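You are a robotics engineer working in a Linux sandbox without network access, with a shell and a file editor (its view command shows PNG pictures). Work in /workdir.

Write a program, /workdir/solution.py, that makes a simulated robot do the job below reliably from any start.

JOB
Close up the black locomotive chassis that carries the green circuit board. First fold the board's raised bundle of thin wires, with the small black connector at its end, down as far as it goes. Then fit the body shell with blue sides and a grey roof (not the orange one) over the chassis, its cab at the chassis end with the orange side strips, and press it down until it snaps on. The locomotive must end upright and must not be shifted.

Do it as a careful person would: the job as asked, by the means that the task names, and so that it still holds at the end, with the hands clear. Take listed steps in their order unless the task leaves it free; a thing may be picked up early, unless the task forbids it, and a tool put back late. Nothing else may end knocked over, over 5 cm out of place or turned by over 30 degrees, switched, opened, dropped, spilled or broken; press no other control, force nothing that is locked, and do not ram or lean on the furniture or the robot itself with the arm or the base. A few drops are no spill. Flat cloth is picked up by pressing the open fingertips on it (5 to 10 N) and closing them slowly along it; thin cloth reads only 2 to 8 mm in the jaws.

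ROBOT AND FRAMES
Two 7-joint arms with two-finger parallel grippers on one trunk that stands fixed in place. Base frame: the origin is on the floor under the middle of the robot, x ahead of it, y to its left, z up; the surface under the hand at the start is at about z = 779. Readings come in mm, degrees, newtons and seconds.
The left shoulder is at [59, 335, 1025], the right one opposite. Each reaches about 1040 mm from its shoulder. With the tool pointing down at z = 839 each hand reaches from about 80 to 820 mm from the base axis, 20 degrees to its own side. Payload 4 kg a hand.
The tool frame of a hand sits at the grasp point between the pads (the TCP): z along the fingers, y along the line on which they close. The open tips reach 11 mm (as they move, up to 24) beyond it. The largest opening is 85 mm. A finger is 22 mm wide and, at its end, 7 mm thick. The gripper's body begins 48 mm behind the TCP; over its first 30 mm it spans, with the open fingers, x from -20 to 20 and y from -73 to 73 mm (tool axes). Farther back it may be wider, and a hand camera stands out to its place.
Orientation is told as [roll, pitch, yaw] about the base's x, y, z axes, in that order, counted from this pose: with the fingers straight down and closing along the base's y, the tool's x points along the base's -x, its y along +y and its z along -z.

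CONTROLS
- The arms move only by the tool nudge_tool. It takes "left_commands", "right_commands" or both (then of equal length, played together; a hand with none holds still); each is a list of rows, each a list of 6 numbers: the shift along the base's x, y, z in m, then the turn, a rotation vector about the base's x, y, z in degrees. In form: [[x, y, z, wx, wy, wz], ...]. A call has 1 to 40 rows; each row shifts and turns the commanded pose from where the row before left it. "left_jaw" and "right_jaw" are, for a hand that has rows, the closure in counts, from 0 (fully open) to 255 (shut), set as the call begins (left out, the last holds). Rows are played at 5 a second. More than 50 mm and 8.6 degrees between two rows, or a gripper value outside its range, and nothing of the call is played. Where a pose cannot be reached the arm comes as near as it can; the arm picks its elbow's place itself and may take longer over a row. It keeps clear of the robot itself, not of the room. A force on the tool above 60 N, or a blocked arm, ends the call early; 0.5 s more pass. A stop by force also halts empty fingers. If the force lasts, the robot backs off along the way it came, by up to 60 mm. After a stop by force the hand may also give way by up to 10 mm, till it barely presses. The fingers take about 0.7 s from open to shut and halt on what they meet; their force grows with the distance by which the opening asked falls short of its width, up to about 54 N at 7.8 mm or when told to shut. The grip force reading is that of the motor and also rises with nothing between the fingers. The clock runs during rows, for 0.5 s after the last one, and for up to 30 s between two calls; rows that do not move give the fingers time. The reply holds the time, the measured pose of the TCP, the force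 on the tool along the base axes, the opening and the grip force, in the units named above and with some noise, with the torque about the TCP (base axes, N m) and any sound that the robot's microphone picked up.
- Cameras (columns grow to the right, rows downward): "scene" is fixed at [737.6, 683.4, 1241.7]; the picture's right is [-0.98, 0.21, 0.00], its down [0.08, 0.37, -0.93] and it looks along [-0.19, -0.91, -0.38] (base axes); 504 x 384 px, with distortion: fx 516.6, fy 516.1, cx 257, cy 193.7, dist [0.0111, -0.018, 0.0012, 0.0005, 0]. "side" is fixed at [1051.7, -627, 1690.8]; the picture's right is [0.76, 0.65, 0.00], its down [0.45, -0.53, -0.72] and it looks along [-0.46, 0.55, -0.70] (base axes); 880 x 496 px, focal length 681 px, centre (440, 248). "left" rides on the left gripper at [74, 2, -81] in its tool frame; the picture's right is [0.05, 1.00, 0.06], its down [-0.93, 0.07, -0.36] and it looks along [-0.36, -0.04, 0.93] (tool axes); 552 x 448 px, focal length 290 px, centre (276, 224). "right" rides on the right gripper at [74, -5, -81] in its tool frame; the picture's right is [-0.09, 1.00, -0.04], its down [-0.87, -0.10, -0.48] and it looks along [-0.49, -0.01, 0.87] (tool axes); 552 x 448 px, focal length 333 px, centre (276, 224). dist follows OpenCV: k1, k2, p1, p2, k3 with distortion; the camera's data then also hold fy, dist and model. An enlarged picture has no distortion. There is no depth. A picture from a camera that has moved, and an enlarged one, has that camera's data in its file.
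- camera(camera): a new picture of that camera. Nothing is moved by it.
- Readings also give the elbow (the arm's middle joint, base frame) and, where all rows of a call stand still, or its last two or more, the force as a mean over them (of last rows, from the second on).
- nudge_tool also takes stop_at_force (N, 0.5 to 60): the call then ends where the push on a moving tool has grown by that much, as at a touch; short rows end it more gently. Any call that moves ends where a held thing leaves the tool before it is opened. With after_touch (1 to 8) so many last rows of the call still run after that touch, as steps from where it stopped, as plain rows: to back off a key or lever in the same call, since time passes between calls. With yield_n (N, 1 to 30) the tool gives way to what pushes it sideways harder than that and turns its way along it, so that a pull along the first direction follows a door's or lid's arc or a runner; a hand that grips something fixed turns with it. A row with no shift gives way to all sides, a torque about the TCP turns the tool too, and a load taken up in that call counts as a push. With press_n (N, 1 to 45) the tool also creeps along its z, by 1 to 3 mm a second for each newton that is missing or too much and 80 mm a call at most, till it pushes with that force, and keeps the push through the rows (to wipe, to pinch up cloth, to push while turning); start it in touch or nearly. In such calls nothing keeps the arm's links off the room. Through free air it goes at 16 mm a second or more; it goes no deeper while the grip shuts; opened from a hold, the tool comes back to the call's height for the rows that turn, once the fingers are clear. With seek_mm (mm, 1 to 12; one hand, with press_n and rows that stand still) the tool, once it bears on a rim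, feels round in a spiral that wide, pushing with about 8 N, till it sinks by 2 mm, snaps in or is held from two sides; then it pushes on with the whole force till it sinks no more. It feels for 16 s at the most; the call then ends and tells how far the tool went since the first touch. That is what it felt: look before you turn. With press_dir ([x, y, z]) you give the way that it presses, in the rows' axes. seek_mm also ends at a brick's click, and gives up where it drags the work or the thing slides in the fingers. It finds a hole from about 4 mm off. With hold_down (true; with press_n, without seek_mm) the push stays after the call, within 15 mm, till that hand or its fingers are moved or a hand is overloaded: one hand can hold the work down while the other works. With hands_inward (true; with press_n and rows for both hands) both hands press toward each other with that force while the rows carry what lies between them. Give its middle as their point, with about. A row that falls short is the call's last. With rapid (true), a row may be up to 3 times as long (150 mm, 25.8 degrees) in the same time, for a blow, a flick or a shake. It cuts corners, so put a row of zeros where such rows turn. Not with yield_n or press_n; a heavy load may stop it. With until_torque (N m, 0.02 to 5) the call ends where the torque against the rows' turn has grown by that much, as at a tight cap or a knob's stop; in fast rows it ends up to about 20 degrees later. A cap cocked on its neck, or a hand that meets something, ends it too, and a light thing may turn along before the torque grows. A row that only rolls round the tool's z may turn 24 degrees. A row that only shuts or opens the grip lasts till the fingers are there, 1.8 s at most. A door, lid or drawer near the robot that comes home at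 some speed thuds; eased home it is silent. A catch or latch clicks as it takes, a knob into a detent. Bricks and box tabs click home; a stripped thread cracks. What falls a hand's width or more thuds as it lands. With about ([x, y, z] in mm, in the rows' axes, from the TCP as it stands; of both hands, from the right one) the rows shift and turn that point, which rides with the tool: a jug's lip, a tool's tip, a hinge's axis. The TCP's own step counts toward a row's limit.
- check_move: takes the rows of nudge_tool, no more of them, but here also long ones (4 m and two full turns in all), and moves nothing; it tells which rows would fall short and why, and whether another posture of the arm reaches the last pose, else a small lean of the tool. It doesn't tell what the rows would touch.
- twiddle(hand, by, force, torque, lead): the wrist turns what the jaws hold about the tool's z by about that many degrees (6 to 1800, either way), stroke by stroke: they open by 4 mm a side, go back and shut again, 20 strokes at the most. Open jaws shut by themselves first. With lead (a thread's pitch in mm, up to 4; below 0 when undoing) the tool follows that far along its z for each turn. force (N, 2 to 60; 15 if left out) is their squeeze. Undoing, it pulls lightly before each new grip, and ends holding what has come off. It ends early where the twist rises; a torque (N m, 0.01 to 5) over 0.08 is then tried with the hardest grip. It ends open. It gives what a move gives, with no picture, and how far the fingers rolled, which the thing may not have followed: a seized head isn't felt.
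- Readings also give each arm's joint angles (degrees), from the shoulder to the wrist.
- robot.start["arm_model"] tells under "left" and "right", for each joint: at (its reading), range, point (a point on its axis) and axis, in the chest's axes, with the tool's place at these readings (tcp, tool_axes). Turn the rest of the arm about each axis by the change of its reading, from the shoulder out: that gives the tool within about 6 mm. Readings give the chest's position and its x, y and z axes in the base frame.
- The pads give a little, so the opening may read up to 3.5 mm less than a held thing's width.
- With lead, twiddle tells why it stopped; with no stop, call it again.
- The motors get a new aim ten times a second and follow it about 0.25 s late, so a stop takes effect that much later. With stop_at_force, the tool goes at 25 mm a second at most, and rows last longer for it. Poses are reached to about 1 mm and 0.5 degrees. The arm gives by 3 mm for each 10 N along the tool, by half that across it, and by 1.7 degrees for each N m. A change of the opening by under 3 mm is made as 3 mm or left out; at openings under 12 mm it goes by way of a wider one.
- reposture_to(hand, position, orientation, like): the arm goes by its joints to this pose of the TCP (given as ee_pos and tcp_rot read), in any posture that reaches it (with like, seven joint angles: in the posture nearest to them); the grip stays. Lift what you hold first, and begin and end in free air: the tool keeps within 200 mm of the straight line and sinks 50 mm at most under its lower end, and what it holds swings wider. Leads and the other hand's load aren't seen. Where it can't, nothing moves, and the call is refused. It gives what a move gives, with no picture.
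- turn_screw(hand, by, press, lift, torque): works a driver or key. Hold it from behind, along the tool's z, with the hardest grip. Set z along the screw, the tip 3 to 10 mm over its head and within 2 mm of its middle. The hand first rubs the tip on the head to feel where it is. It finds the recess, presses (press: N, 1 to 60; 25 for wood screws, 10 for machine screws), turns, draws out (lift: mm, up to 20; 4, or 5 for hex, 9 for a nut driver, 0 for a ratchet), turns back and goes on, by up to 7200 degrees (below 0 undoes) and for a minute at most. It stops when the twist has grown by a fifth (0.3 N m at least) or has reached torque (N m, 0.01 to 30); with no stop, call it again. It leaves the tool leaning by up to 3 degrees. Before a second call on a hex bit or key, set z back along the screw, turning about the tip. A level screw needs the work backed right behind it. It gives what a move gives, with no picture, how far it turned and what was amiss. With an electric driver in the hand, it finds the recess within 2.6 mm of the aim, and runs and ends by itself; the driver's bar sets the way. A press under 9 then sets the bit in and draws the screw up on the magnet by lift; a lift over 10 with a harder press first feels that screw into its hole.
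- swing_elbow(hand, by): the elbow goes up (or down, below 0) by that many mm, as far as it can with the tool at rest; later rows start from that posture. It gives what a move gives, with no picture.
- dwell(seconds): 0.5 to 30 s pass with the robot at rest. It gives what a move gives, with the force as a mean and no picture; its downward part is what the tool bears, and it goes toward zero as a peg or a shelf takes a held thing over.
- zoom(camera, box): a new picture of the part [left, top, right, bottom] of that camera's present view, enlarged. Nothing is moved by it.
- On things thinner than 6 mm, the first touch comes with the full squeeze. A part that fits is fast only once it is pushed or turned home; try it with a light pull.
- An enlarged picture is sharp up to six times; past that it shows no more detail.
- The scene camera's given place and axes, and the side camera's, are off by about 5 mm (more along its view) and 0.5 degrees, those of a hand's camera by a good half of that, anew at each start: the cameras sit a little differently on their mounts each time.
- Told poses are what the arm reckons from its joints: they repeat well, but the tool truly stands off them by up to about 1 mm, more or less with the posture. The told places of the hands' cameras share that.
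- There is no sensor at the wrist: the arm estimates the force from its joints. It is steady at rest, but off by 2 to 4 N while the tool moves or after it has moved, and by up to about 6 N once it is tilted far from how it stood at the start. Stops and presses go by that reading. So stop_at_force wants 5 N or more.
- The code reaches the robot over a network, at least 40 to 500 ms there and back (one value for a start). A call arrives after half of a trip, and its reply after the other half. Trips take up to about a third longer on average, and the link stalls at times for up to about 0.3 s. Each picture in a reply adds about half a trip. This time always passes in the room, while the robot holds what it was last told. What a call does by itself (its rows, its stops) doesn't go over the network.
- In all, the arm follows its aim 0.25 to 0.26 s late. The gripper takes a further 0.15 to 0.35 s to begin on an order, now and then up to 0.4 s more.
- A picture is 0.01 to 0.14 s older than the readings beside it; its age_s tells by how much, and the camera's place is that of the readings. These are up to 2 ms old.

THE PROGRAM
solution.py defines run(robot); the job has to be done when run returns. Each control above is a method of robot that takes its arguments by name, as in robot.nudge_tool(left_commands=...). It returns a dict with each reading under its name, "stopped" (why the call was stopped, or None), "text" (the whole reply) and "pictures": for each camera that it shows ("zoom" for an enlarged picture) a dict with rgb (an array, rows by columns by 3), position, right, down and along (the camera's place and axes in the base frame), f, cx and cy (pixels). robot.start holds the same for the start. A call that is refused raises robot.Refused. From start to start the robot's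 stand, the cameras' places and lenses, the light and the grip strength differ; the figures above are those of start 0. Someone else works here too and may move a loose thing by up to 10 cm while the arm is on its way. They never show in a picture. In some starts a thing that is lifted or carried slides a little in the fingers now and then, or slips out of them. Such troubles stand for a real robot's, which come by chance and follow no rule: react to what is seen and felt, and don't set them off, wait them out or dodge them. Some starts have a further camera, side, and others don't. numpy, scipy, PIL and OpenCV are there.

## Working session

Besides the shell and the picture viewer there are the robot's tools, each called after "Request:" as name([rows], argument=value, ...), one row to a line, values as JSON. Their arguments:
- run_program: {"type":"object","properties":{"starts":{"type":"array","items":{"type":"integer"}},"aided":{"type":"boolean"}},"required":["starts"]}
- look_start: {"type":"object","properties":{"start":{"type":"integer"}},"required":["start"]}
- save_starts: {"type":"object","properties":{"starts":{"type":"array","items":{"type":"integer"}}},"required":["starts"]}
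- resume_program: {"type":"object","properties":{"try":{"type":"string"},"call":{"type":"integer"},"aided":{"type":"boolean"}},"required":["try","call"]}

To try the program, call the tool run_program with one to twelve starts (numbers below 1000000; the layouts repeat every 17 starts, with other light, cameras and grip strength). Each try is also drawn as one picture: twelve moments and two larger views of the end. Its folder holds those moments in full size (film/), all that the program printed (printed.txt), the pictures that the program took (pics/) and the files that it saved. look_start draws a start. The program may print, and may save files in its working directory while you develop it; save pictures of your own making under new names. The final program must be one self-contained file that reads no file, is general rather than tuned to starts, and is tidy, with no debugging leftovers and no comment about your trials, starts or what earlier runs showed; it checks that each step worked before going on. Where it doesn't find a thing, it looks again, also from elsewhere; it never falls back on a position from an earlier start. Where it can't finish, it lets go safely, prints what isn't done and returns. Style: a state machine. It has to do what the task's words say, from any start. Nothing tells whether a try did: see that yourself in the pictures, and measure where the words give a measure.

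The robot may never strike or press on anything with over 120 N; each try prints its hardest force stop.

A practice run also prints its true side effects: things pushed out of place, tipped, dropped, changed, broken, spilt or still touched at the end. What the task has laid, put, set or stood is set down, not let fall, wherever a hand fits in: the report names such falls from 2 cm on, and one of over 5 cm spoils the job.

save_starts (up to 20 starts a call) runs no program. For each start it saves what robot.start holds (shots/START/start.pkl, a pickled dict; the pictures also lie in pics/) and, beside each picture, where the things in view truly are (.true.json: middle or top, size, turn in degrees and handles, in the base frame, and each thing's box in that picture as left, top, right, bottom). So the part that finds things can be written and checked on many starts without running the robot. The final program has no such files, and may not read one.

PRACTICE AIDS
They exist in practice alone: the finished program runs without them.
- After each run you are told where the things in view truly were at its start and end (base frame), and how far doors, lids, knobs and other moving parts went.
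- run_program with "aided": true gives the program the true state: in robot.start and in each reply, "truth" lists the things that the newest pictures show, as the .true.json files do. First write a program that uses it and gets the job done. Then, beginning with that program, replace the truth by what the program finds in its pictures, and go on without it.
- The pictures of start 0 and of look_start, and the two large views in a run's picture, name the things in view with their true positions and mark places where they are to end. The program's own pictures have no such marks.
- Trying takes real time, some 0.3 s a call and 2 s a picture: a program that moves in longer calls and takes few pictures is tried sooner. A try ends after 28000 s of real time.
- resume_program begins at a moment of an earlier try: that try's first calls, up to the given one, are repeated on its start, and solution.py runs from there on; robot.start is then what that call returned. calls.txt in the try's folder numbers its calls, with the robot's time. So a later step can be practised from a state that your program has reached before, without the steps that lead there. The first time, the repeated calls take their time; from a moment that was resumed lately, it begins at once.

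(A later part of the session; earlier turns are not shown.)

View /workdir/dev/v.png

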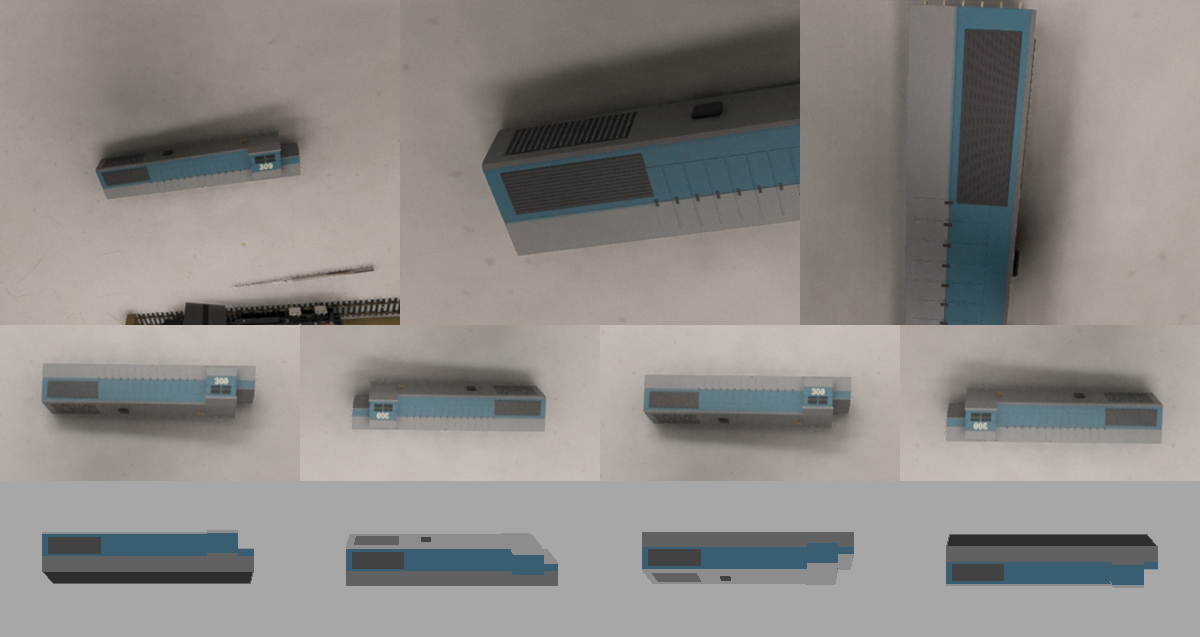

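```bash
cd /workdir/dev; ls; cat build.sh; wc -l parts/*; cat parts/a_vision.py
```

```text
R.pkl
build.sh
calib.py
common.py
data.py
ed.py
he3.npy
hook_lay.py
hook_scan.py
lg.sh
lib_head.py
lint.py
m.png
m_scene.png
mont.py
ortho.py
parts
t1.py
t10.py
t11.py
t12.py
t2.py
t3.py
t4.py
t5.py
t6.py
t7.py
t8.py
t9.py
v.png
#!/bin/sh
cd /workdir/dev
if [ "$1" = final ]; then cat parts/a_vision.py parts/b_robot.py parts/c_job.py > ../solution.py
else cat parts/a_vision.py parts/b_robot.py parts/c_job.py parts/z_log.py parts/z_debug.py $1 > ../solution.py; fi
python3 -c "import sys; sys.dont_write_bytecode=True; sys.path.insert(0,'/workdir'); import solution" && wc -l ../solution.py
python3 lint.py
  348 parts/a_vision.py
   36 parts/b_hand0.py
  196 parts/b_robot.py
  412 parts/c_job.py
   67 parts/collect1.py
   50 parts/z_debug.py
   35 parts/z_log.py
 1144 total
"""Close up a model locomotive: fold its wire harness, then snap the blue shell on.

Lengths are in mm, angles in degrees, forces in N. Poses are 4 x 4 matrices.
The left hand does the work and its camera does the looking.
"""
from copy import copy
from dataclasses import dataclass
from enum import Enum, auto
from itertools import product

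import cv2
import numpy as np
from numpy.linalg import inv, norm
from scipy.optimize import least_squares
from scipy.spatial.transform import Rotation


# ------------------------------------------------------------------ geometry

def shift(x=0.0, y=0.0, z=0.0):
    pose = np.eye(4)
    pose[:3, 3] = x, y, z
    return pose


def turn(x=0.0, y=0.0, z=0.0):
    """A turn by this rotation vector."""
    pose = np.eye(4)
    pose[:3, :3] = Rotation.from_rotvec([x, y, z], degrees=True).as_matrix()
    return pose


def from_twist(twist):
    return shift(*twist[:3]) @ turn(*twist[3:])


def to_twist(pose):
    return np.r_[pose[:3, 3], Rotation.from_matrix(pose[:3, :3]).as_rotvec(degrees=True)]


def apply(pose, points):
    return np.asarray(points, float) @ pose[:3, :3].T + pose[:3, 3]


def heading(pose):
    return np.degrees(np.arctan2(pose[1, 0], pose[0, 0]))


def grid(counts, step):
    """Points of the xy plane, so many steps to each side of the origin along x and y."""
    y, x = (np.mgrid[-counts[1]:counts[1], -counts[0]:counts[0]] + 0.5) * step
    return np.dstack([x, y, np.zeros(x.shape)])


# -------------------------------------------------------- what the things are

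def tones(rgb):
    """Log brightness and two log colour ratios: exposure and cast only offset them."""
    r, g, b = np.moveaxis(np.log(np.asarray(rgb, np.float32) + 20), -1, 0)
    return np.stack([(r + g + b) / 3, 2 * (r - g), 1.5 * (b - (r + g) / 2)], -1)


class Model:
    """A thing as coloured boxes (x0, x1, y0, y1, z0, z1, colour). Details are boxes drawn only
    in close-ups; landmarks (x, y, z, radius) are places distinct enough to measure by."""

    def __init__(self, boxes, background, details=(), landmarks=()):
        self.plain_count = len(boxes)
        boxes = [*boxes, *details]
        self.corners = np.array([box[:6] for box in boxes], float).reshape(-1, 3, 2).transpose(0, 2, 1)
        self.tones = tones([box[6] for box in boxes] + [background])
        self.landmarks = np.array(landmarks, float)

    def placed(self, pose):
        """The model at a pose that turns it by right angles only."""
        model = copy(self)
        model.corners = apply(pose, self.corners)
        model.landmarks = np.c_[apply(pose, self.landmarks[:, :3]), self.landmarks[:, 3]]
        return model

    def cast(self, eye, points, detailed=True):
        """For the rays from eye through points: the first box hit (-1 for none), and how
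        far along the ray, the point itself being at 1."""
        rays = np.float32(points - eye).reshape(-1, 3).T.copy()
        inverse = 1 / np.where(rays == 0, np.float32(1e-9), rays)
        first = np.full(rays.shape[1], -1)
        nearest = np.full(rays.shape[1], np.inf, np.float32)
        for index, corners in enumerate(self.corners if detailed else self.corners[:self.plain_count]):
            a, b = np.float32(corners - eye)[:, :, None] * inverse
            enter, leave = np.minimum(a, b).max(0), np.maximum(a, b).min(0)
            hit = (enter <= leave) & (leave > 0) & (enter < nearest)
            first[hit], nearest[hit] = index, enter[hit]
        return first.reshape(points.shape[:-1]), nearest.reshape(points.shape[:-1])


def both_sides(x0, x1, y0, y1, *rest):
    return [(x0, x1, y0, y1, *rest), (x0, x1, -y1, -y0, *rest)]


BLACK, SOOT, GREY, LIGHT_GREY, WHITE = ((level,) * 3 for level in (22, 38, 65, 110, 160))
RED, ORANGE, YELLOW, BRASS = (120, 40, 40), (150, 72, 38), (150, 140, 50), (85, 70, 42)
GREEN, BLUE, LIGHT_BLUE, PURPLE = (70, 100, 80), (30, 62, 80), (55, 100, 128), (65, 42, 100)

# The chassis's origin is where the middle of the shell's rim seats; x points to the cab end.
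SILL_MARKS = (-89.95, -73.0, -58.2, -44.15, -27.85, -13.8, 4.9, 21.05, 36.4, 53.75, 71.3, 88.8)
COUPLER_SCREWS = (-95.35, 95.35)
CHASSIS = Model(
    [(-92.5, 92.5, -18, 18, -5.1, 0, SOOT),                     # deck
     (-101, 101, -16, 16, -5.1, -0.5, SOOT),                    # end platforms
     (-100, 100, -16, 16, -20, -5.1, BLACK),                    # pilots, trucks and tank
     (-80, 80, -8.5, 8.5, 0, 10, BLACK),                        # drive
     (-33.5, -18.5, -7.5, 7.5, 2, 14, BRASS),                   # flywheels
     (24.5, 39.5, -7.5, 7.5, 2, 14, BRASS),
     (-18, 24, -8, 8, 10, 23, BLACK),                           # motor
     (-35, 38, -8.5, 8.5, 23.5, 24.9, GREEN),                   # circuit board
     (21.2, 29.8, -5.65, 4.15, 24.9, 26.4, SOOT),               # chip and its label
     (22.2, 28.8, -4.65, 3.15, 26.4, 26.5, WHITE),
     *both_sides(-74.5, -42.5, 12, 17.5, 0, 4.4, SOOT),         # boxes on the walkway
     *both_sides(40.7, 91.7, 11.8, 17.9, 0, 5.2, SOOT),         # cab base and its strips
     *both_sides(40.7, 91.7, 17.9, 18.1, 0, 5.2, ORANGE)],
    background=(75, 73, 62),
    details=[(-72, -37, 6.3, 7.7, 10, 11.4, RED),               # pickup leads
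             (42, 68, -4.7, -3.3, 10, 11.4, RED),
             *((x - 0.7, x + 0.7, -0.7, 0.7, 1.4, 1.5, WHITE) for x in COUPLER_SCREWS),
             *((x - 1.15, x + 1.15, 18, 18.07, -3.05, -1.15, WHITE) for x in SILL_MARKS)],
    landmarks=[*((x, 18.07, -2.1, 1.9) for x in SILL_MARKS),
               *((x, 18.1, 2.6, 3.5) for x in (40.7, 91.7)),
               *((x, 0, 1.5, 1.7) for x in COUPLER_SCREWS),
               (25.5, -0.75, 26.5, 4.8)])


def shell_model(skirt, side, roof):
    """The shell in these colours. Its origin is the middle of its rim; x points to the cab end."""
    slats = np.linspace(-84.8, -46.6, 20)
    return Model(
        [(-92, 92, -11.4, 11.4, 0, 13, skirt),
         (-92, 78, -11.4, 11.4, 13, 32.3, side),                # hood
         (-92, 78, -11.4, 11.4, 32.3, 34, roof),
         (78, 92, -11.4, 11.4, 13, 19.5, side),                 # nose
         (78, 92, -11.4, 11.4, 19.5, 20.5, roof),
         (51, 77.5, -17.3, 17.3, 5.7, 13, skirt),               # cab
         (51, 77.5, -17.3, 17.3, 13, 30, side),
         (51, 77.5, -17.3, 17.3, 30, 32, roof),
         (-26.35, -17.35, -3, 3, 34, 35.4, SOOT),               # exhaust
         (-91, 91, -10.4, 10.4, -0.1, 0, BLACK),                # open underside
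         *both_sides(-86.5, -41.3, 11.4, 11.7, 15.1, 29.7, SOOT),   # grilles
         (-85.5, -45.6, -7.45, 7.45, 34, 34.1, np.multiply(roof, 0.6))],
        background=(140, 140, 140),
        details=[(-85.5, -45.6, -7.45, 7.45, 34.1, 34.2, np.multiply(roof, 0.35)),
                 *((x - 0.25, x + 0.25, -7.3, 7.3, 34.2, 34.3, roof) for x in slats)],
        landmarks=[*((x, y, 34.2, 2.6) for x in (-84.8, -46.6) for y in (-7.45, 7.45)),
                   *((x, y, z, 1.9) for x in (-86.5, -41.3) for y in (-11.2, 11.2) for z in (15.1, 29.7)),
                   (-21.85, 0, 35.4, 6.5)])


SHELL = shell_model(GREY, BLUE, LIGHT_GREY)
SHELL_MIDDLE = shift(z=17)

# The shell rolled onto either side, where other faces catch the light. The origin is on the bench.
FALLEN = {roll: shift(z=15.2) @ turn(x=roll) @ inv(SHELL_MIDDLE) for roll in (90, -90)}
FALLEN_SHELLS = {roll: shell_model(LIGHT_GREY, LIGHT_BLUE, GREY).placed(FALLEN[roll]) for roll in FALLEN}
ON_CAB = turn(y=-2.3)                   # the wide cab props its end up

# The harness as seen from the side. Its origin is its hinge; x points to the connector.
HARNESS = Model(
    [(6, 19, -0.1, 0.1, -1.3, 0, PURPLE),
     (8, 20, -0.1, 0.2, -2.8, -1.6, YELLOW),
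     (19, 30, -0.1, 0.1, -3.3, 4.5, BLACK),
     (26.4, 28, 0, 0.2, -1.2, 0.4, LIGHT_GREY)],
    background=SOOT)
HINGE = shift(40, -2, 30)
FOLDED_SLOPE = 36.2                     # how far below level the harness points at its stop
DECK_HEIGHT = 37.3                      # of the chassis's origin above the bench


# -------------------------------------------------------------------- vision

# Standard errors; those of a pose are along, then about, its x, y and z.
LANDMARK_ERROR = 0.07
MOUNT_ERROR = np.array([3, 3, 3, 0.3, 0.3, 0.3])
ARM_ERROR = np.array([0.2, 0.2, 0.2, 0.05, 0.05, 0.05])


class Picture:
    """One picture. It is read at points given in its camera's frame."""

    def __init__(self, data):
        self.blurred = {0: tones(data["rgb"])}
        self.size = np.array(self.blurred[0].shape[1::-1])
        self.focal = data["f"]
        self.centre = np.array([data["cx"], data["cy"]]) - 0.5
        self.camera = shift(*data["position"])
        axes = np.column_stack([data["right"], data["down"], data["along"]])
        self.camera[:3, :3] = Rotation.from_matrix(axes).as_matrix()

    def project(self, points):
        return self.centre + self.focal * points[..., :2] / np.maximum(points[..., 2:], 1)

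    def shows(self, point, radius):
        pixel, margin = self.project(point), radius * self.focal / max(point[2], 1)
        return bool(np.all((pixel > margin) & (pixel < self.size - 1 - margin)))

    def sample(self, points, step):
        """The tones at a grid of points that lie step apart."""
        blur = int(0.5 * step * self.focal / max(points[..., 2].mean(), 50))
        if blur not in self.blurred:
            self.blurred[blur] = cv2.GaussianBlur(self.blurred[0], (0, 0), blur)
        pixels = np.float32(np.clip(self.project(points), -1, self.size))
        return cv2.remap(self.blurred[blur], pixels, None, cv2.INTER_LINEAR, borderMode=cv2.BORDER_REPLICATE)


def peak_of(scores):
    """The best score and its place, in steps from the middle, finer than a step."""
    scores = np.where(abs(scores) <= 1, scores, 0)
    row, column = np.add(np.unravel_index(scores[1:-1, 1:-1].argmax(), np.subtract(scores.shape, 2)), 1)
    lines = np.array([scores[row, column - 1:column + 2], scores[row - 1:row + 2, column]])
    fraction = (lines[:, 2] - lines[:, 0]) / np.maximum(lines @ [-2, 4, -2], 1e-6)
    return scores[row, column], [column, row] + np.clip(fraction, -0.5, 0.5) - len(scores) // 2


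def match(picture, model, pose, plane, size, reach, step):
    """Draw the model at pose onto a patch of a plane (both in the camera's frame), and slide
    the drawing over the picture. Gives the best likeness and the shift that has it.
    Of the background, only a narrow border round the model is compared."""
    slack = int(np.ceil(reach / step)) + 1
    points = apply(plane, grid([round(half / step) + slack for half in size], step))
    to_model = inv(pose)
    boxes, _ = model.cast(to_model[:3, 3], apply(to_model, points[slack:-slack, slack:-slack]), step < 1)
    mask = cv2.dilate(np.uint8(boxes >= 0), np.ones((3, 3)), iterations=int(np.ceil(6 / step)))
    seen, drawn = (cv2.GaussianBlur(image, (0, 0), 0.8)
                   for image in (picture.sample(points, step), model.tones[boxes]))
    likeness, place = peak_of(cv2.matchTemplate(seen, drawn, cv2.TM_CCOEFF_NORMED, mask=mask))
    return likeness, plane[:3, :2] @ place * step


def match_whole(picture, model, pose, tilt, reach, step):
    """Slide the whole model in a plane tilted about its length. Gives the likeness and the pose."""
    plane = pose @ shift(z=12) @ turn(x=tilt)
    likeness, slide = match(picture, model, pose, plane, (120, 50), reach, step)
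    return likeness, shift(*slide) @ pose


def ranked(matches):
    return sorted(matches, key=lambda found: -found[0])


def align(picture, model, pose, reach):
    """Better a rough pose in place, distance and heading. Gives the likeness and the pose."""
    eye = inv(pose)[:3, 3]
    tilt = np.degrees(np.arctan2(-eye[1], eye[2]))
    away = pose[:3, 3] / norm(pose[:3, 3])
    for span in (1, 0.7, 0.4, 0.2):
        trials = (shift(*away * depth * span) @ pose @ turn(z=spin * span)
                  for depth in (-10, 0, 10) for spin in (-4, 0, 4))
        likeness, pose = ranked(match_whole(picture, model, trial, tilt, reach, 1.2) for trial in trials)[0]
        reach = 6
    return likeness, pose


def search(picture, model, level):
    """The likeliest poses of a model that stands anywhere on a level plane, the best first."""
    found = []
    for spot in grid((6, 6), 130).reshape(-1, 3):
        place = level @ shift(*spot)
        if picture.shows(place[:3, 3], 0) and norm(place[:3, 3]) < 650:
            found += ranked(match_whole(picture, model, place @ turn(z=spin), 0, 85, 3.5)
                            for spin in range(0, 360, 9))[:1]
    return ranked(ranked(align(picture, model, pose @ turn(z=spin), 20) for spin in (0, 180))[0]
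                  for _, pose in ranked(found)[:5])


@dataclass
class Sighting:
    """A thing's pose in the frame of a camera, with where that camera was said to be."""
    camera: np.ndarray
    pose: np.ndarray
    covariance: np.ndarray
    landmarks: int


def find_landmarks(pictures, model, pose, reach):
    """The landmarks seen within reach of where the pose has them, and the rays to them."""
    eye = inv(pose)[:3, 3]
    points, rays = [], []
    for *point, radius in model.landmarks[model.cast(eye, model.landmarks[:, :3])[1] > 0.99]:
        place = apply(pose, point)
        showing = [picture for picture in pictures if picture.shows(place, radius + 0.5)]
        if showing:
            sharpest = max(showing, key=lambda picture: picture.focal)
            likeness, slide = match(sharpest, model, pose, shift(*place), (radius, radius), reach,
                                    max(0.12, reach / 20))
            if likeness > 0.5:
                points.append(point)
                rays.append((place + slide) / place[2])
    return np.reshape(points, (-1, 3)), np.reshape(rays, (-1, 3))


def measure(pictures, model, guess, doubt, reaches=(4, 1.2, 0.8)):
    """Fit a pose to the landmarks in pictures taken from one place.
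    doubt tells how far the guess may be off, along and about the model's axes."""
    twist = np.zeros(6)
    for reach in reaches:
        points, rays = find_landmarks(pictures, model, guess @ from_twist(twist), reach)

        def misses(trial):
            places = apply(guess @ from_twist(trial), points)
            return (places - rays * places[:, 2:])[:, :2].ravel() / LANDMARK_ERROR

        for tolerance in np.geomspace(reach, 0.2, 8) / LANDMARK_ERROR:
            miss = misses(twist)
            slopes = np.column_stack([(misses(twist + 0.01 * axis) - miss) / 0.01 for axis in np.eye(6)])
            trust = 1 / (1 + (norm(miss.reshape(-1, 2), axis=1) / tolerance) ** 2) ** 2
            weighted = slopes.T * trust.repeat(2)
            covariance = inv(weighted @ slopes + np.diag(1 / np.square(doubt)))
            twist -= covariance @ (weighted @ miss + twist / np.square(doubt))
    return Sighting(pictures[0].camera, guess @ from_twist(twist), covariance, int(np.sum(trust > 0.03)))


def levelled(pose):
    return shift(*pose[:3, 3]) @ turn(z=heading(pose))


def calibrate(sightings):
    """From sightings of one level thing: how the camera truly sits against its told place,
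    where the thing is, and the worst disagreement, in standard errors."""
    rough = levelled(sightings[-1].camera @ sightings[-1].pose)
    weights = [inv(np.linalg.cholesky(seen.covariance + np.diag(ARM_ERROR ** 2))) for seen in sightings]

    def unpack(values):
        return from_twist(values[:6]), rough @ shift(*values[6:9]) @ turn(z=values[9])

    def misfits(values):
        correction, thing = unpack(values)
        return np.ravel([values[:6] / MOUNT_ERROR,
                         *(weight @ to_twist(inv(seen.camera @ correction @ seen.pose) @ thing)
                           for seen, weight in zip(sightings, weights))])

    fit = least_squares(misfits, np.zeros(10))
    return *unpack(fit.x), abs(fit.fun).max()


def harness_slope(picture, hinge):
    """How far below level the harness points, given its hinge in the camera's frame."""
    def likeness(slope):
        pose = hinge @ turn(y=slope)
        return match(picture, HARNESS, pose, pose @ shift(18) @ turn(x=90), (12, 5), 0, 0.2)[0]

    return max(np.arange(-65, 50, 0.5), key=likeness)
```

```bash
cd /workdir/dev; cat parts/b_robot.py
```

```text
# ----------------------------------------------------------------- the robot

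WIDE, OPEN, SHUT = 85, 110, 255                 # jaw closures
AJAR, GRIP = 150, 208                           # those round the shell's hood
RIM_LOOSE, RIM_GRIP = 139, 160                  # those across its rim and roof
FAST, CARRY, SLOW, CREEP = 40, 20, 5, 2.5       # mm a row
TOUCH = 6                                       # force that ends a guarded move


class Hand:
    def __init__(self, robot, side):
        self.robot, self.side, self.reply = robot, side, robot.start
        self.aim = self.pose
        self.sounds = ""

    @property
    def pose(self):
        """At the TCP, with z toward the wrist and y along the line on which the jaws close."""
        roll, pitch, yaw = self.reply[self.side + "_tcp_rot"]
        return shift(*self.reply[self.side + "_ee_pos"]) @ turn(z=yaw) @ turn(y=pitch) @ turn(x=roll)

    @property
    def opening(self):
        return self.reply[self.side + "_width"]

    @property
    def force(self):
        return np.array(self.reply[self.side + "_force"])

    def plan(self, target, step):
        """The rows to target, and where they truly end: the robot takes them to a tenth of
        a mm and of a degree, so each row makes up for the rounding of the one before."""
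        travel, angle = target[:3, 3] - self.aim[:3, 3], to_twist(target @ inv(self.aim))[3:]
        count = max(1, int(np.ceil(max(norm(travel), 5 * norm(angle)) / step)))
        rows, end = [], self.aim
        for left in range(count, 0, -1):
            row = np.round(np.r_[target[:3, 3] - end[:3, 3], to_twist(target @ inv(end))[3:]] / left, 1)
            end = shift(*end[:3, 3] + row[:3]) @ turn(*row[3:]) @ shift(*-end[:3, 3]) @ end
            rows.append(np.r_[row[:3] / 1000, row[3:]].tolist())
        return rows, end

    def reaches(self, target):
        reply = self.robot.check_move(**{self.side + "_commands": self.plan(target, 3 * FAST)[0]})
        return "fall short" not in reply["text"]

    def move(self, target, step=FAST, jaw=None, rest=0, **options):
        """Go straight to target and stay for rest rows. Tells whether nothing cut that short."""
        rows, end = self.plan(target, step)
        rows += [[0.0] * 6] * rest
        if jaw is not None:
            options[self.side + "_jaw"] = jaw
        for first in range(0, len(rows), 40):
            self.reply = self.robot.nudge_tool(**{self.side + "_commands": rows[first:first + 40]}, **options)
            self.sounds += str(self.reply.get("heard", ""))
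            if "on the row's line" in self.reply["text"]:
                way = end[:3, 3] - self.aim[:3, 3]
                self.aim = shift(*way * ((self.pose - end)[:3, 3] @ way) / max(way @ way, 0.01)) @ end
                return False
            if self.reply["stopped"] or "out of reach" in self.reply["text"]:
                self.aim = self.pose
                return False
        self.aim = end
        return True

    def travel(self, target, step=FAST, jaw=None):
        """Go to target and come to rest; nearer the trunk where the straight way is out of reach."""
        if not self.reaches(target):
            for waypoint in (self.aim, target):
                self.move(shift(x=-100) @ waypoint, step)
        return self.move(target, step, jaw, rest=2)

    def take_posture(self, position, yaw, joints):
        """Point straight down at position, with the arm near these joint angles."""
        target = shift(*position) @ turn(z=yaw)
        try:
            self.reply = self.robot.reposture_to(hand=self.side, position=position,
                                                 orientation=[0, 0, yaw], like=joints)
        except self.robot.Refused:
            self.move(shift(*position - self.aim[:3, 3]) @ self.aim)
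            return False
        self.aim = self.pose if self.reply["stopped"] else target
        return not self.reply["stopped"]

    def set_jaw(self, closure):
        self.move(self.aim, jaw=closure, rest=6)

    def rise_to(self, height, step=CARRY):
        return self.aim[2, 3] > height - 1 or self.move(shift(z=height - self.aim[2, 3]) @ self.aim, step)

    def settle(self, target):
        """Reach target with an exact heading. Every turn ends a little off, so nod till one is good."""
        for nod in (0, *(0.1, -0.1) * 5):
            self.move(target @ turn(y=nod), SLOW)
            miss = to_twist(self.pose @ inv(target))[3:]
            if abs(miss[2]) < 0.12 and norm(miss) < 0.4:
                break

    def feel_toward(self, target, force=TOUCH):
        """Creep to target's place without turning. Tells whether nothing was in the way."""
        return self.move(shift(*(target - self.aim)[:3, 3]) @ self.aim, CREEP, stop_at_force=force)


class Push:
    """A downward push that a hand builds up in steps, on what lies just under its fingertips."""

    STEP, MOST_GIVE = 3, 29

    def __init__(self, hand, gap):
        self.hand, self.line, self.free_force = hand, hand.pose, hand.force
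        hand.feel_toward(shift(z=-gap - 2) @ hand.aim)

    @property
    def force(self):
        return (self.hand.force - self.free_force)[2]

    def harder(self):
        """Tells whether it could. The arm gives sideways too, which is steered against."""
        give, drift = (self.hand.aim - self.hand.pose)[:3, 3], (self.hand.pose - self.line)[:2, 3]
        steer = give[:2] * self.STEP / max(-give[2], 6) - 0.7 * drift
        return (norm(give) < self.MOST_GIVE and norm(drift) < 3
                and self.hand.move(shift(*steer, -self.STEP) @ self.hand.aim, rest=1))

    def ease(self, share):
        give = (self.hand.aim - self.hand.pose)[:3, 3]
        self.hand.move(shift(*-share * give) @ self.hand.aim, SLOW)


class Eye:
    """The camera on a hand. It takes and gives poses in the base frame."""

    GAZE = np.radians(18)       # from the fingers' direction to the middle of the view they leave free

    def __init__(self, robot, hand):
        self.robot, self.hand = robot, hand
        self.lens = self.picture()
        self.told_mount = inv(hand.pose) @ self.lens.camera
        self.correction = np.eye(4)

    def viewpoint(self, target, distance, aside=0.0):
        """The hand's pose, turned like target, that has target's origin in free view."""
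        line = np.array([distance * np.sin(self.GAZE), -aside, -distance * np.cos(self.GAZE)])
        return target @ shift(*-line - (self.told_mount @ self.correction)[:3, 3])

    def picture(self):
        return Picture(self.robot.camera(camera=self.hand.side)["pictures"][self.hand.side])

    def zoom(self, point, radius):
        """A picture of what lies within radius of a point."""
        point = apply(inv(self.hand.pose @ self.told_mount @ self.correction), point)
        share = 2 * radius * self.lens.focal / max(point[2], 1) / self.lens.size.min()
        half = np.clip(share, 1 / 6, 1) * self.lens.size / 2
        middle = np.clip(self.lens.project(point), half, self.lens.size - half)
        box = np.r_[middle - half, middle + half].round().astype(int).tolist()
        return Picture(self.robot.zoom(camera=self.hand.side, box=box)["pictures"]["zoom"])

    def close_ups(self, pose, spots):
        return [self.zoom(apply(pose, spot[:3]), spot[3]) for spot in spots]

    def place_of(self, view):
        return view.camera @ self.correction

    def pose_of(self, sighting):
        return self.place_of(sighting) @ sighting.pose

    def candidates(self, model, height):
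        """Where in the present view the model may stand at this height, the likeliest first."""
        picture = self.picture()
        camera = self.place_of(picture)
        poses = []
        for likeness, pose in search(picture, model, inv(camera) @ shift(*camera[:2, 3], height)):
            if likeness > 0.4 and all(norm(to_twist(inv(pose) @ other)) > 25 for other in poses):
                poses.append(pose)
        return [camera @ pose for pose in poses[:3]]

    def align(self, model, rough):
        picture = self.zoom(rough[:3, 3], 130)
        camera = self.place_of(picture)
        return camera @ align(picture, model, inv(camera) @ rough, 20)[1]

    def identify(self, models, rough):
        """The key and pose of the model that is most like the thing near rough, either way round."""
        picture = self.zoom(rough[:3, 3], 150)
        camera = self.place_of(picture)
        _, pose, key = ranked((*align(picture, model, inv(camera) @ rough @ turn(z=spin), 35), key)
                              for key, model in models.items() for spin in (0, 180))[0]
        return key, camera @ pose

    def measure(self, pictures, model, guess, doubt):
        return measure(pictures, model, inv(self.place_of(pictures[0])) @ guess, doubt)

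    def onto_level(self, pose, height):
        """The pose moved along the line of sight to a known height."""
        line = pose[:3, 3] - (self.hand.pose @ self.told_mount @ self.correction)[:3, 3]
        return shift(*line * (height - pose[2, 3]) / line[2]) @ pose
```

```bash
cd /workdir/dev; head -c 29000 parts/c_job.py
```

```text
# ------------------------------------------------------------------- the job

BENCH_HEIGHT = 779                      # nominal, for the first search only
WORK_AREA = (700, 50)
SEARCH_OFFSETS = ((0, 0), (-130, 0), (130, 0), (0, 220), (0, -220), (-200, 220), (-200, -220), (0, 440))

# Position, yaw and joint angles from which each wrist can make the turns that the job needs.
LEFT_POSTURE = ([470, 200, 1100], 20, [-10, 20, -30, 80, 10, 85, 130])
RIGHT_POSTURE = ([330, -420, 1100], -165, [-45, 10, -30, 95, 0, 80, 30])

# Close-ups (x, y, z, radius) in a thing's own frame.
CHASSIS_SPOTS = [(x, 10, 8, 42) for x in (-66, 0, 66)]
HARNESS_SPOTS = [(55, 5, 15, 42)]
SHELL_SPOTS = [(-54, 0, 28, 46)]
HELD_SHELL_SPOTS = [(-52, 0, 34, 44)]
FALLEN_SHELL_SPOTS = [(-54, 0, 20, 52)]

# How far a guessed pose may be off.
ROUGHLY_KNOWN = (10, 10, 10, 0.7, 0.7, 5)
STANDING = (5, 5, 1.5, 0.1, 0.1, 3)
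BETWEEN_PADS = (10, 2, 10, 0.1, 10, 1)
OVER_CHASSIS = (2, 0.3, 3, 0.1, 0.1, 0.1)

FROM_THE_SIDE = turn(z=-90) @ turn(y=-30)       # the hand against the chassis, to look and to fold
FINGERTIP = shift(-4, 0, -24)                   # the spot on the shut fingers that folds the harness
FINGER_EDGE = shift(11, 0, -24)                 # their lowest edge when the wrist leans
CONNECTOR_EDGE = (19, 0, 4.5)                   # where the harness is pushed
GRIP_POINT = shift(-6, 0, 33)                   # on the shell
LEANS = (25, 32, 39, 45, 50)                    # of the wrist toward the cab; more lean reaches farther
HOOD_WIDTH, ROOF_HEIGHT = 22.8, 34
TRUCK_OFFSET = 64                               # from the middle; the roof is pressed over each truck
PRESS_LIMIT = 54

# Heights of the shell's rim above its seat.
CARRY_HEIGHT, HOVER_HEIGHT, PAST_BOARD_HEIGHT, ON_CLIPS_HEIGHT = 42, 34, 12, 3.5
# The rim clears the circuit board, then the walkways, by about half a mm. These are the
# sideways shifts (and turns) to try in order while it lands on them.
BOARD_OFFSETS = ((0.55, 0), (0.8, 0), (0.2, 0), (1.2, 0), (0.55, 0.3), (0.55, -0.3), (-0.3, 0))
WALKWAY_OFFSETS = (0.15, -0.2, 0.5, -0.6, 0.9)


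class State(Enum):
    GET_READY = auto()
    FIND_CHASSIS = auto()
    SURVEY_CHASSIS = auto()
    CHECK_HARNESS = auto()
    FOLD_HARNESS = auto()
    FIND_SHELL = auto()
    STAND_SHELL_UP = auto()
    PICK_SHELL = auto()
    SIGHT_SEAT = auto()
    LOWER_SHELL = auto()
    SEAT_SHELL = auto()
    CHECK_FIT = auto()
    PRESS_SHELL = auto()
    WITHDRAW = auto()
    DONE = auto()


class Job:
    """Each state is the method of its name, which gives the next state."""

    VISITS = {State.LOWER_SHELL: 20, State.SIGHT_SEAT: 14, State.FIND_SHELL: 10, State.PICK_SHELL: 10}
    USUAL_VISITS = 6

    def __init__(self, robot):
        self.robot = robot
        self.hand, self.other_hand = Hand(robot, "left"), Hand(robot, "right")
        self.eye = Eye(robot, self.hand)
        self.visits = dict.fromkeys(State, 0)
        self.sightings = []
        self.chassis = None             # poses in the base frame, as last seen
        self.shell = None
        self.bench_spot = None          # where the shell was first found
        self.roll = None                # of the shell, when it lies on its side
        self.lean = None
        self.held = None                # the shell in the hand, as last seen
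        self.slope = None               # of the harness, as last seen
        self.push_slope = None          # where the last push on it was aimed
        self.resisted_pushes = 0
        self.folded = False
        self.fitted = False

    def run(self):
        state = State.GET_READY
        while state is not State.DONE:
            self.visits[state] += 1
            if self.visits[state] > self.VISITS.get(state, self.USUAL_VISITS):
                state = State.WITHDRAW
            try:
                state = getattr(self, state.name.lower())()
            except self.robot.Refused as refusal:
                print("The robot refused a call:", refusal)
                state = State.DONE if state is State.WITHDRAW else State.WITHDRAW
        if not self.folded:
            print("Not done: the wire bundle is not folded down.")
        if not self.fitted:
            print("Not done: the blue shell is not snapped onto the chassis.")

    # ---- looking

    def scan(self, model, middle, height):
        """Look over the bench, from middle outward, and yield where the model may stand."""
        for offset in SEARCH_OFFSETS:
            view = self.eye.viewpoint(shift(*np.add(middle, offset), height) @ turn(y=-15), 420)
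            if self.hand.reaches(view) and self.hand.move(view, jaw=SHUT, rest=2):
                for rough in self.eye.candidates(model, height):
                    yield self.eye.align(model, rough)

    def look(self, model, guess, spots, doubt):
        return self.eye.measure(self.eye.close_ups(guess, spots), model, guess, doubt)

    def side_view(self, swing=0):
        return self.eye.viewpoint(self.chassis @ shift(z=10) @ turn(y=swing) @ FROM_THE_SIDE, 205)

    def top_view(self):
        """Beside the chassis, with the hand turned as it will be for the fit."""
        distance = 175 / np.cos(np.radians(self.lean) - Eye.GAZE)
        return self.eye.viewpoint(self.chassis @ shift(z=10) @ turn(y=self.lean), distance, aside=85)

    def update_chassis(self, pictures, landmarks):
        seen = self.eye.measure(pictures, CHASSIS, self.chassis, STANDING)
        if seen.landmarks >= landmarks:
            self.chassis = levelled(self.eye.pose_of(seen))
        return seen.landmarks >= landmarks

    def update_shell(self, guess):
        seen = self.look(SHELL, guess, SHELL_SPOTS, STANDING)
        if seen.landmarks >= 5:
            self.shell = levelled(self.eye.pose_of(seen))
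        return seen.landmarks >= 5

    def update_fallen_shell(self, guess):
        seen = self.look(FALLEN_SHELLS[self.roll], guess @ ON_CAB, FALLEN_SHELL_SPOTS, STANDING)
        if seen.landmarks >= 3:
            self.shell = self.eye.onto_level(levelled(self.eye.pose_of(seen)), guess[2, 3])
        return seen.landmarks >= 3

    def holding(self):
        return abs(self.hand.opening - HOOD_WIDTH) < 3.5

    def update_held(self):
        """See how the shell sits in the fingers, where it may have slid or swung."""
        if not self.holding():
            return False
        guess = self.hand.pose @ self.held
        pictures = self.eye.close_ups(guess, HELD_SHELL_SPOTS)
        for swing in (0, -8, 8, -16, 16):
            for slide in (0, -6, 6, -12, 12):
                trial = guess @ GRIP_POINT @ turn(y=swing) @ shift(slide) @ inv(GRIP_POINT)
                seen = self.eye.measure(pictures, SHELL, trial, BETWEEN_PADS)
                if seen.landmarks >= 5:
                    self.held = inv(self.hand.pose) @ self.eye.pose_of(seen)
                    return True
                if len(pictures) == 1:
                    pictures.append(self.eye.zoom(apply(guess, HELD_SHELL_SPOTS[0][:3]), 75))
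        return False

    # ---- handling

    @property
    def grasp(self):
        """The hand on the shell, as planned."""
        return GRIP_POINT @ turn(y=self.lean)

    def seat(self, height=0.0, aside=0.0, spin=0.0):
        """The hand's pose that has the held shell this far off its seat."""
        return self.chassis @ shift(0, aside, height) @ turn(z=spin) @ inv(self.held)

    def rim_height(self):
        return (inv(self.chassis) @ self.hand.pose @ self.held)[2, 3]

    @property
    def snapped(self):
        return "snap" in self.hand.sounds + self.other_hand.sounds

    @property
    def clear_height(self):
        return self.chassis[2, 3] + CARRY_HEIGHT + GRIP_POINT[2, 3]

    def rise_clear(self):
        return self.hand.rise_to(self.clear_height)

    def take_hold(self):
        """Come down round the shell and grip it, provided it stays where it was seen."""
        self.hand.travel(shift(z=70) @ self.shell @ self.grasp, jaw=OPEN)
        if not self.update_shell(self.shell):
            return False
        expected = self.shell
        self.hand.move(shift(z=35) @ expected @ self.grasp, CARRY)
        if not (self.hand.move(expected @ self.grasp, SLOW, rest=1, stop_at_force=TOUCH + 2)
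                and self.update_shell(expected) and norm(to_twist(inv(expected) @ self.shell)) < 4):
            return False
        self.hand.set_jaw(GRIP)
        self.held = inv(self.grasp)
        return self.holding()

    def let_go(self):
        if self.held is not None:
            self.hand.set_jaw(AJAR)
            self.held = None
        self.rise_clear()

    def put_back(self):
        """Stand the shell, if it is still held, where it was found."""
        if self.holding():
            place = self.bench_spot @ inv(self.held)
            self.rise_clear()
            if self.hand.move(shift(z=self.hand.aim[2, 3] - place[2, 3]) @ place, CARRY):
                self.hand.move(place, SLOW, stop_at_force=TOUCH)
        self.let_go()
        return State.FIND_SHELL

    # ---- states

    def get_ready(self):
        ready = [self.other_hand.take_posture(*RIGHT_POSTURE), self.hand.take_posture(*LEFT_POSTURE)]
        return State.FIND_CHASSIS if all(ready) else State.GET_READY

    def find_chassis(self):
        for guess in self.scan(CHASSIS, WORK_AREA, BENCH_HEIGHT + DECK_HEIGHT):
            seen = self.look(CHASSIS, guess, CHASSIS_SPOTS, ROUGHLY_KNOWN)
            if seen.landmarks >= 10:
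                self.sightings = [seen]
                self.chassis = levelled(self.eye.pose_of(seen))
                return State.SURVEY_CHASSIS
        return State.WITHDRAW

    def survey_chassis(self):
        """See the chassis from three directions, which also tells how the camera sits."""
        with_margin = shift(x=12, z=CARRY_HEIGHT) @ self.chassis @ GRIP_POINT
        self.lean = next((lean for lean in LEANS if self.hand.reaches(with_margin @ turn(y=lean))), LEANS[-1])
        for view in (self.side_view(), self.side_view(swing=35), self.top_view()):
            self.hand.travel(view)
            pictures = self.eye.close_ups(self.chassis, CHASSIS_SPOTS)
            seen = self.eye.measure(pictures, CHASSIS, self.chassis, ROUGHLY_KNOWN)
            if seen.landmarks < 9:
                seen = self.eye.measure(pictures, CHASSIS, self.eye.align(CHASSIS, self.chassis), ROUGHLY_KNOWN)
            self.sightings.append(seen)
            correction, chassis, disagreement = calibrate(self.sightings)
            if seen.landmarks < 9 or disagreement > 6:
                self.rise_clear()
                return State.FIND_CHASSIS
            self.eye.correction, self.chassis = correction, chassis
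        return State.CHECK_HARNESS

    def check_harness(self):
        self.hand.travel(self.eye.viewpoint(self.chassis @ shift(50, 0, 15) @ FROM_THE_SIDE, 170), jaw=SHUT)
        pictures = self.eye.close_ups(self.chassis, HARNESS_SPOTS)
        if not self.update_chassis(pictures, 6):
            return State.FIND_CHASSIS
        hinge = inv(self.eye.place_of(pictures[0])) @ self.chassis @ HINGE
        self.slope = harness_slope(pictures[0], hinge)
        self.folded = FOLDED_SLOPE - self.slope <= (6 if self.resisted_pushes >= 2 else 2)
        return State.FIND_SHELL if self.folded else State.FOLD_HARNESS

    def fold_harness(self):
        """Push the connector down along its arc with the shut fingertips. The first push
        stops short, and the later ones add what was seen to be missing."""
        def on_connector(slope):
            edge = apply(HINGE @ turn(y=slope), CONNECTOR_EDGE)
            return self.chassis @ shift(*edge - (1.5, 0, 0)) @ FROM_THE_SIDE @ inv(FINGERTIP)

        if self.push_slope is None:
            aim = FOLDED_SLOPE - 8
        else:
            aim = self.push_slope + min(FOLDED_SLOPE - self.slope, 12)
        self.hand.move(shift(z=20) @ on_connector(self.slope), CARRY)
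        slopes = [*np.arange(self.slope - 10, aim - 15, 30), aim]
        if all(self.hand.feel_toward(on_connector(slope), force=10) for slope in slopes):
            self.push_slope = aim
        else:
            self.resisted_pushes += 1
        self.hand.move(shift(z=30) @ self.hand.aim, CARRY)
        return State.CHECK_HARNESS

    def find_shell(self):
        self.rise_clear()
        bench = self.chassis[2, 3] - DECK_HEIGHT
        middle = self.chassis[:2, 3] - (180, 0) if self.shell is None else self.shell[:2, 3]
        for guess in self.scan(SHELL, middle, bench):
            upright = self.update_shell(self.eye.onto_level(guess, bench))
            if not upright:
                self.roll, guess = self.eye.identify(FALLEN_SHELLS, guess)
            if upright or self.update_fallen_shell(self.eye.onto_level(guess, bench)):
                if self.bench_spot is None:
                    self.bench_spot = self.shell
                return State.PICK_SHELL if upright else State.STAND_SHELL_UP
        return State.WITHDRAW

    def stand_shell_up(self):
        """Take the fallen shell by rim and roof and lean it on its rim's edge. Then loosen the
        jaws and draw back level, so that the upper finger tips it upright."""
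        side = np.sign(self.roll)
        for spin, lean in product((0, 30), (0, 20, 36)):
            grasp = SHELL_MIDDLE @ turn(x=-self.roll) @ shift(11, 0, -1.5) @ turn(y=lean) @ inv(FINGER_EDGE)
            on_side = ON_CAB @ FALLEN[self.roll] @ grasp
            on_edge, drawn_back = (self.bench_spot @ turn(z=spin) @ offset @ turn(x=40 * side) @ grasp
                                   for offset in (shift(z=6.5), shift(0, 38 * side, 11.5)))
            if self.hand.reaches(shift(z=70) @ self.shell @ on_side) and self.hand.reaches(drawn_back):
                break
        if (self.hand.travel(shift(z=70) @ self.shell @ on_side, jaw=WIDE)
                and self.update_fallen_shell(self.shell)
                and self.hand.move(shift(z=30) @ self.shell @ on_side, CARRY)
                and self.hand.move(self.shell @ on_side, SLOW, stop_at_force=TOUCH + 2)):
            self.hand.set_jaw(RIM_GRIP)
            way = (shift(z=15) @ self.hand.aim, shift(z=12) @ on_edge, on_edge)
            if all(self.hand.move(target, 2 * SLOW) for target in way):
                self.hand.set_jaw(RIM_LOOSE)
                self.hand.move(drawn_back, SLOW)
            self.hand.set_jaw(OPEN)
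        return State.FIND_SHELL

    def pick_shell(self):
        if self.take_hold() and self.rise_clear():
            return State.SIGHT_SEAT
        return self.put_back()

    def sight_seat(self):
        self.rise_clear()
        self.hand.move(self.top_view(), CARRY, rest=2)
        if not self.update_held():
            return self.put_back()
        if not self.update_chassis(self.eye.close_ups(self.chassis, CHASSIS_SPOTS), 8):
            self.put_back()
            return State.FIND_CHASSIS
        self.hand.move(self.seat(CARRY_HEIGHT, aside=50), CARRY)
        return State.LOWER_SHELL

    def lower_shell(self):
        """Line the shell up and feel it down over the circuit board."""
        attempt = self.visits[State.LOWER_SHELL]
        offset = BOARD_OFFSETS[(attempt - 1) % len(BOARD_OFFSETS)]
        self.hand.move(self.seat(CARRY_HEIGHT, *offset), CARRY, rest=1)
        if not self.update_held():
            return self.put_back()
        self.hand.settle(self.seat(HOVER_HEIGHT, *offset))
        self.hand.feel_toward(self.seat(PAST_BOARD_HEIGHT, *offset))
        if self.rim_height() < PAST_BOARD_HEIGHT + 4:
            return State.SEAT_SHELL
        self.hand.rise_to(self.seat(HOVER_HEIGHT)[2, 3], SLOW)
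        return State.LOWER_SHELL if attempt % 2 else State.SIGHT_SEAT

    def seat_shell(self):
        """Feel the shell down between the walkways until it rests on its clips."""
        for aside in WALKWAY_OFFSETS:
            self.hand.feel_toward(self.seat(PAST_BOARD_HEIGHT - 2, aside))
            self.hand.feel_toward(self.seat(-0.5, aside))
            if not self.update_held() or self.snapped or self.rim_height() < ON_CLIPS_HEIGHT:
                self.hand.move(shift(z=(self.seat() - self.hand.aim)[2, 3]) @ self.hand.aim, CREEP)
                self.let_go()
                return State.CHECK_FIT
            self.hand.settle(self.seat(PAST_BOARD_HEIGHT, aside))
        self.hand.rise_to(self.seat(HOVER_HEIGHT)[2, 3], SLOW)
        return State.SIGHT_SEAT

    def check_fit(self):
        """See from the side how high the shell stands on the chassis."""
        for swing in (0, 20):
            self.hand.travel(self.side_view(swing), jaw=SHUT)
            pictures = self.eye.close_ups(self.chassis, CHASSIS_SPOTS + SHELL_SPOTS)
            chassis = self.eye.measure(pictures, CHASSIS, self.chassis, STANDING)
            shell = self.eye.measure(pictures, SHELL, self.eye.pose_of(chassis) @ shift(z=2), OVER_CHASSIS)
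            if chassis.landmarks >= 8 and shell.landmarks >= 5:
                break
        else:
            return State.WITHDRAW if self.snapped else State.FIND_SHELL
        self.chassis, self.shell = (levelled(self.eye.pose_of(seen)) for seen in (chassis, shell))
        gap = (inv(chassis.pose) @ shell.pose)[2, 3]
        self.fitted = gap < (1.5 if self.snapped else 0.3 if self.visits[State.PRESS_SHELL] else -1)
        if self.fitted:
            return State.WITHDRAW
        return State.PRESS_SHELL if gap < 2.5 else State.PICK_SHELL

    def press_shell(self):
        """Press both ends of the roof, one with each hand, until the snap."""
        hands = (self.hand, self.other_hand)
        edges = (shift(TRUCK_OFFSET) @ turn(y=self.lean), shift(-TRUCK_OFFSET) @ turn(z=90) @ turn(y=30))
        for hand, edge in zip(hands, edges):
            on_roof = self.chassis @ shift(z=ROOF_HEIGHT) @ edge @ inv(FINGER_EDGE)
            if not (hand.travel(shift(z=40) @ on_roof, jaw=SHUT)
                    and hand.move(shift(z=10) @ on_roof, SLOW, rest=2, stop_at_force=TOUCH + 4)):
                break
        else:
            pushes = [Push(hand, gap=10) for hand in hands]
            for _ in range(30):
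                if self.snapped or sum(push.force for push in pushes) > PRESS_LIMIT:
                    break
                if not any(push.harder() for push in sorted(pushes, key=lambda push: push.force)):
                    break
            for share in (0.5, 1):
                for push in pushes:
                    push.ease(share)
        for hand in hands:
            hand.move(shift(z=30) @ hand.aim, SLOW)
        self.other_hand.move(shift(*RIGHT_POSTURE[0]) @ turn(z=RIGHT_POSTURE[1]))
        return State.CHECK_FIT

    def withdraw(self):
        if self.held is not None:
            self.put_back()
        if self.chassis is not None:
            for hand, (position, yaw, _) in ((self.other_hand, RIGHT_POSTURE), (self.hand, LEFT_POSTURE)):
                hand.rise_to(self.clear_height)
                hand.move(shift(*position) @ turn(z=yaw))
        return State.DONE


def run(robot):
    Job(robot).run()
```

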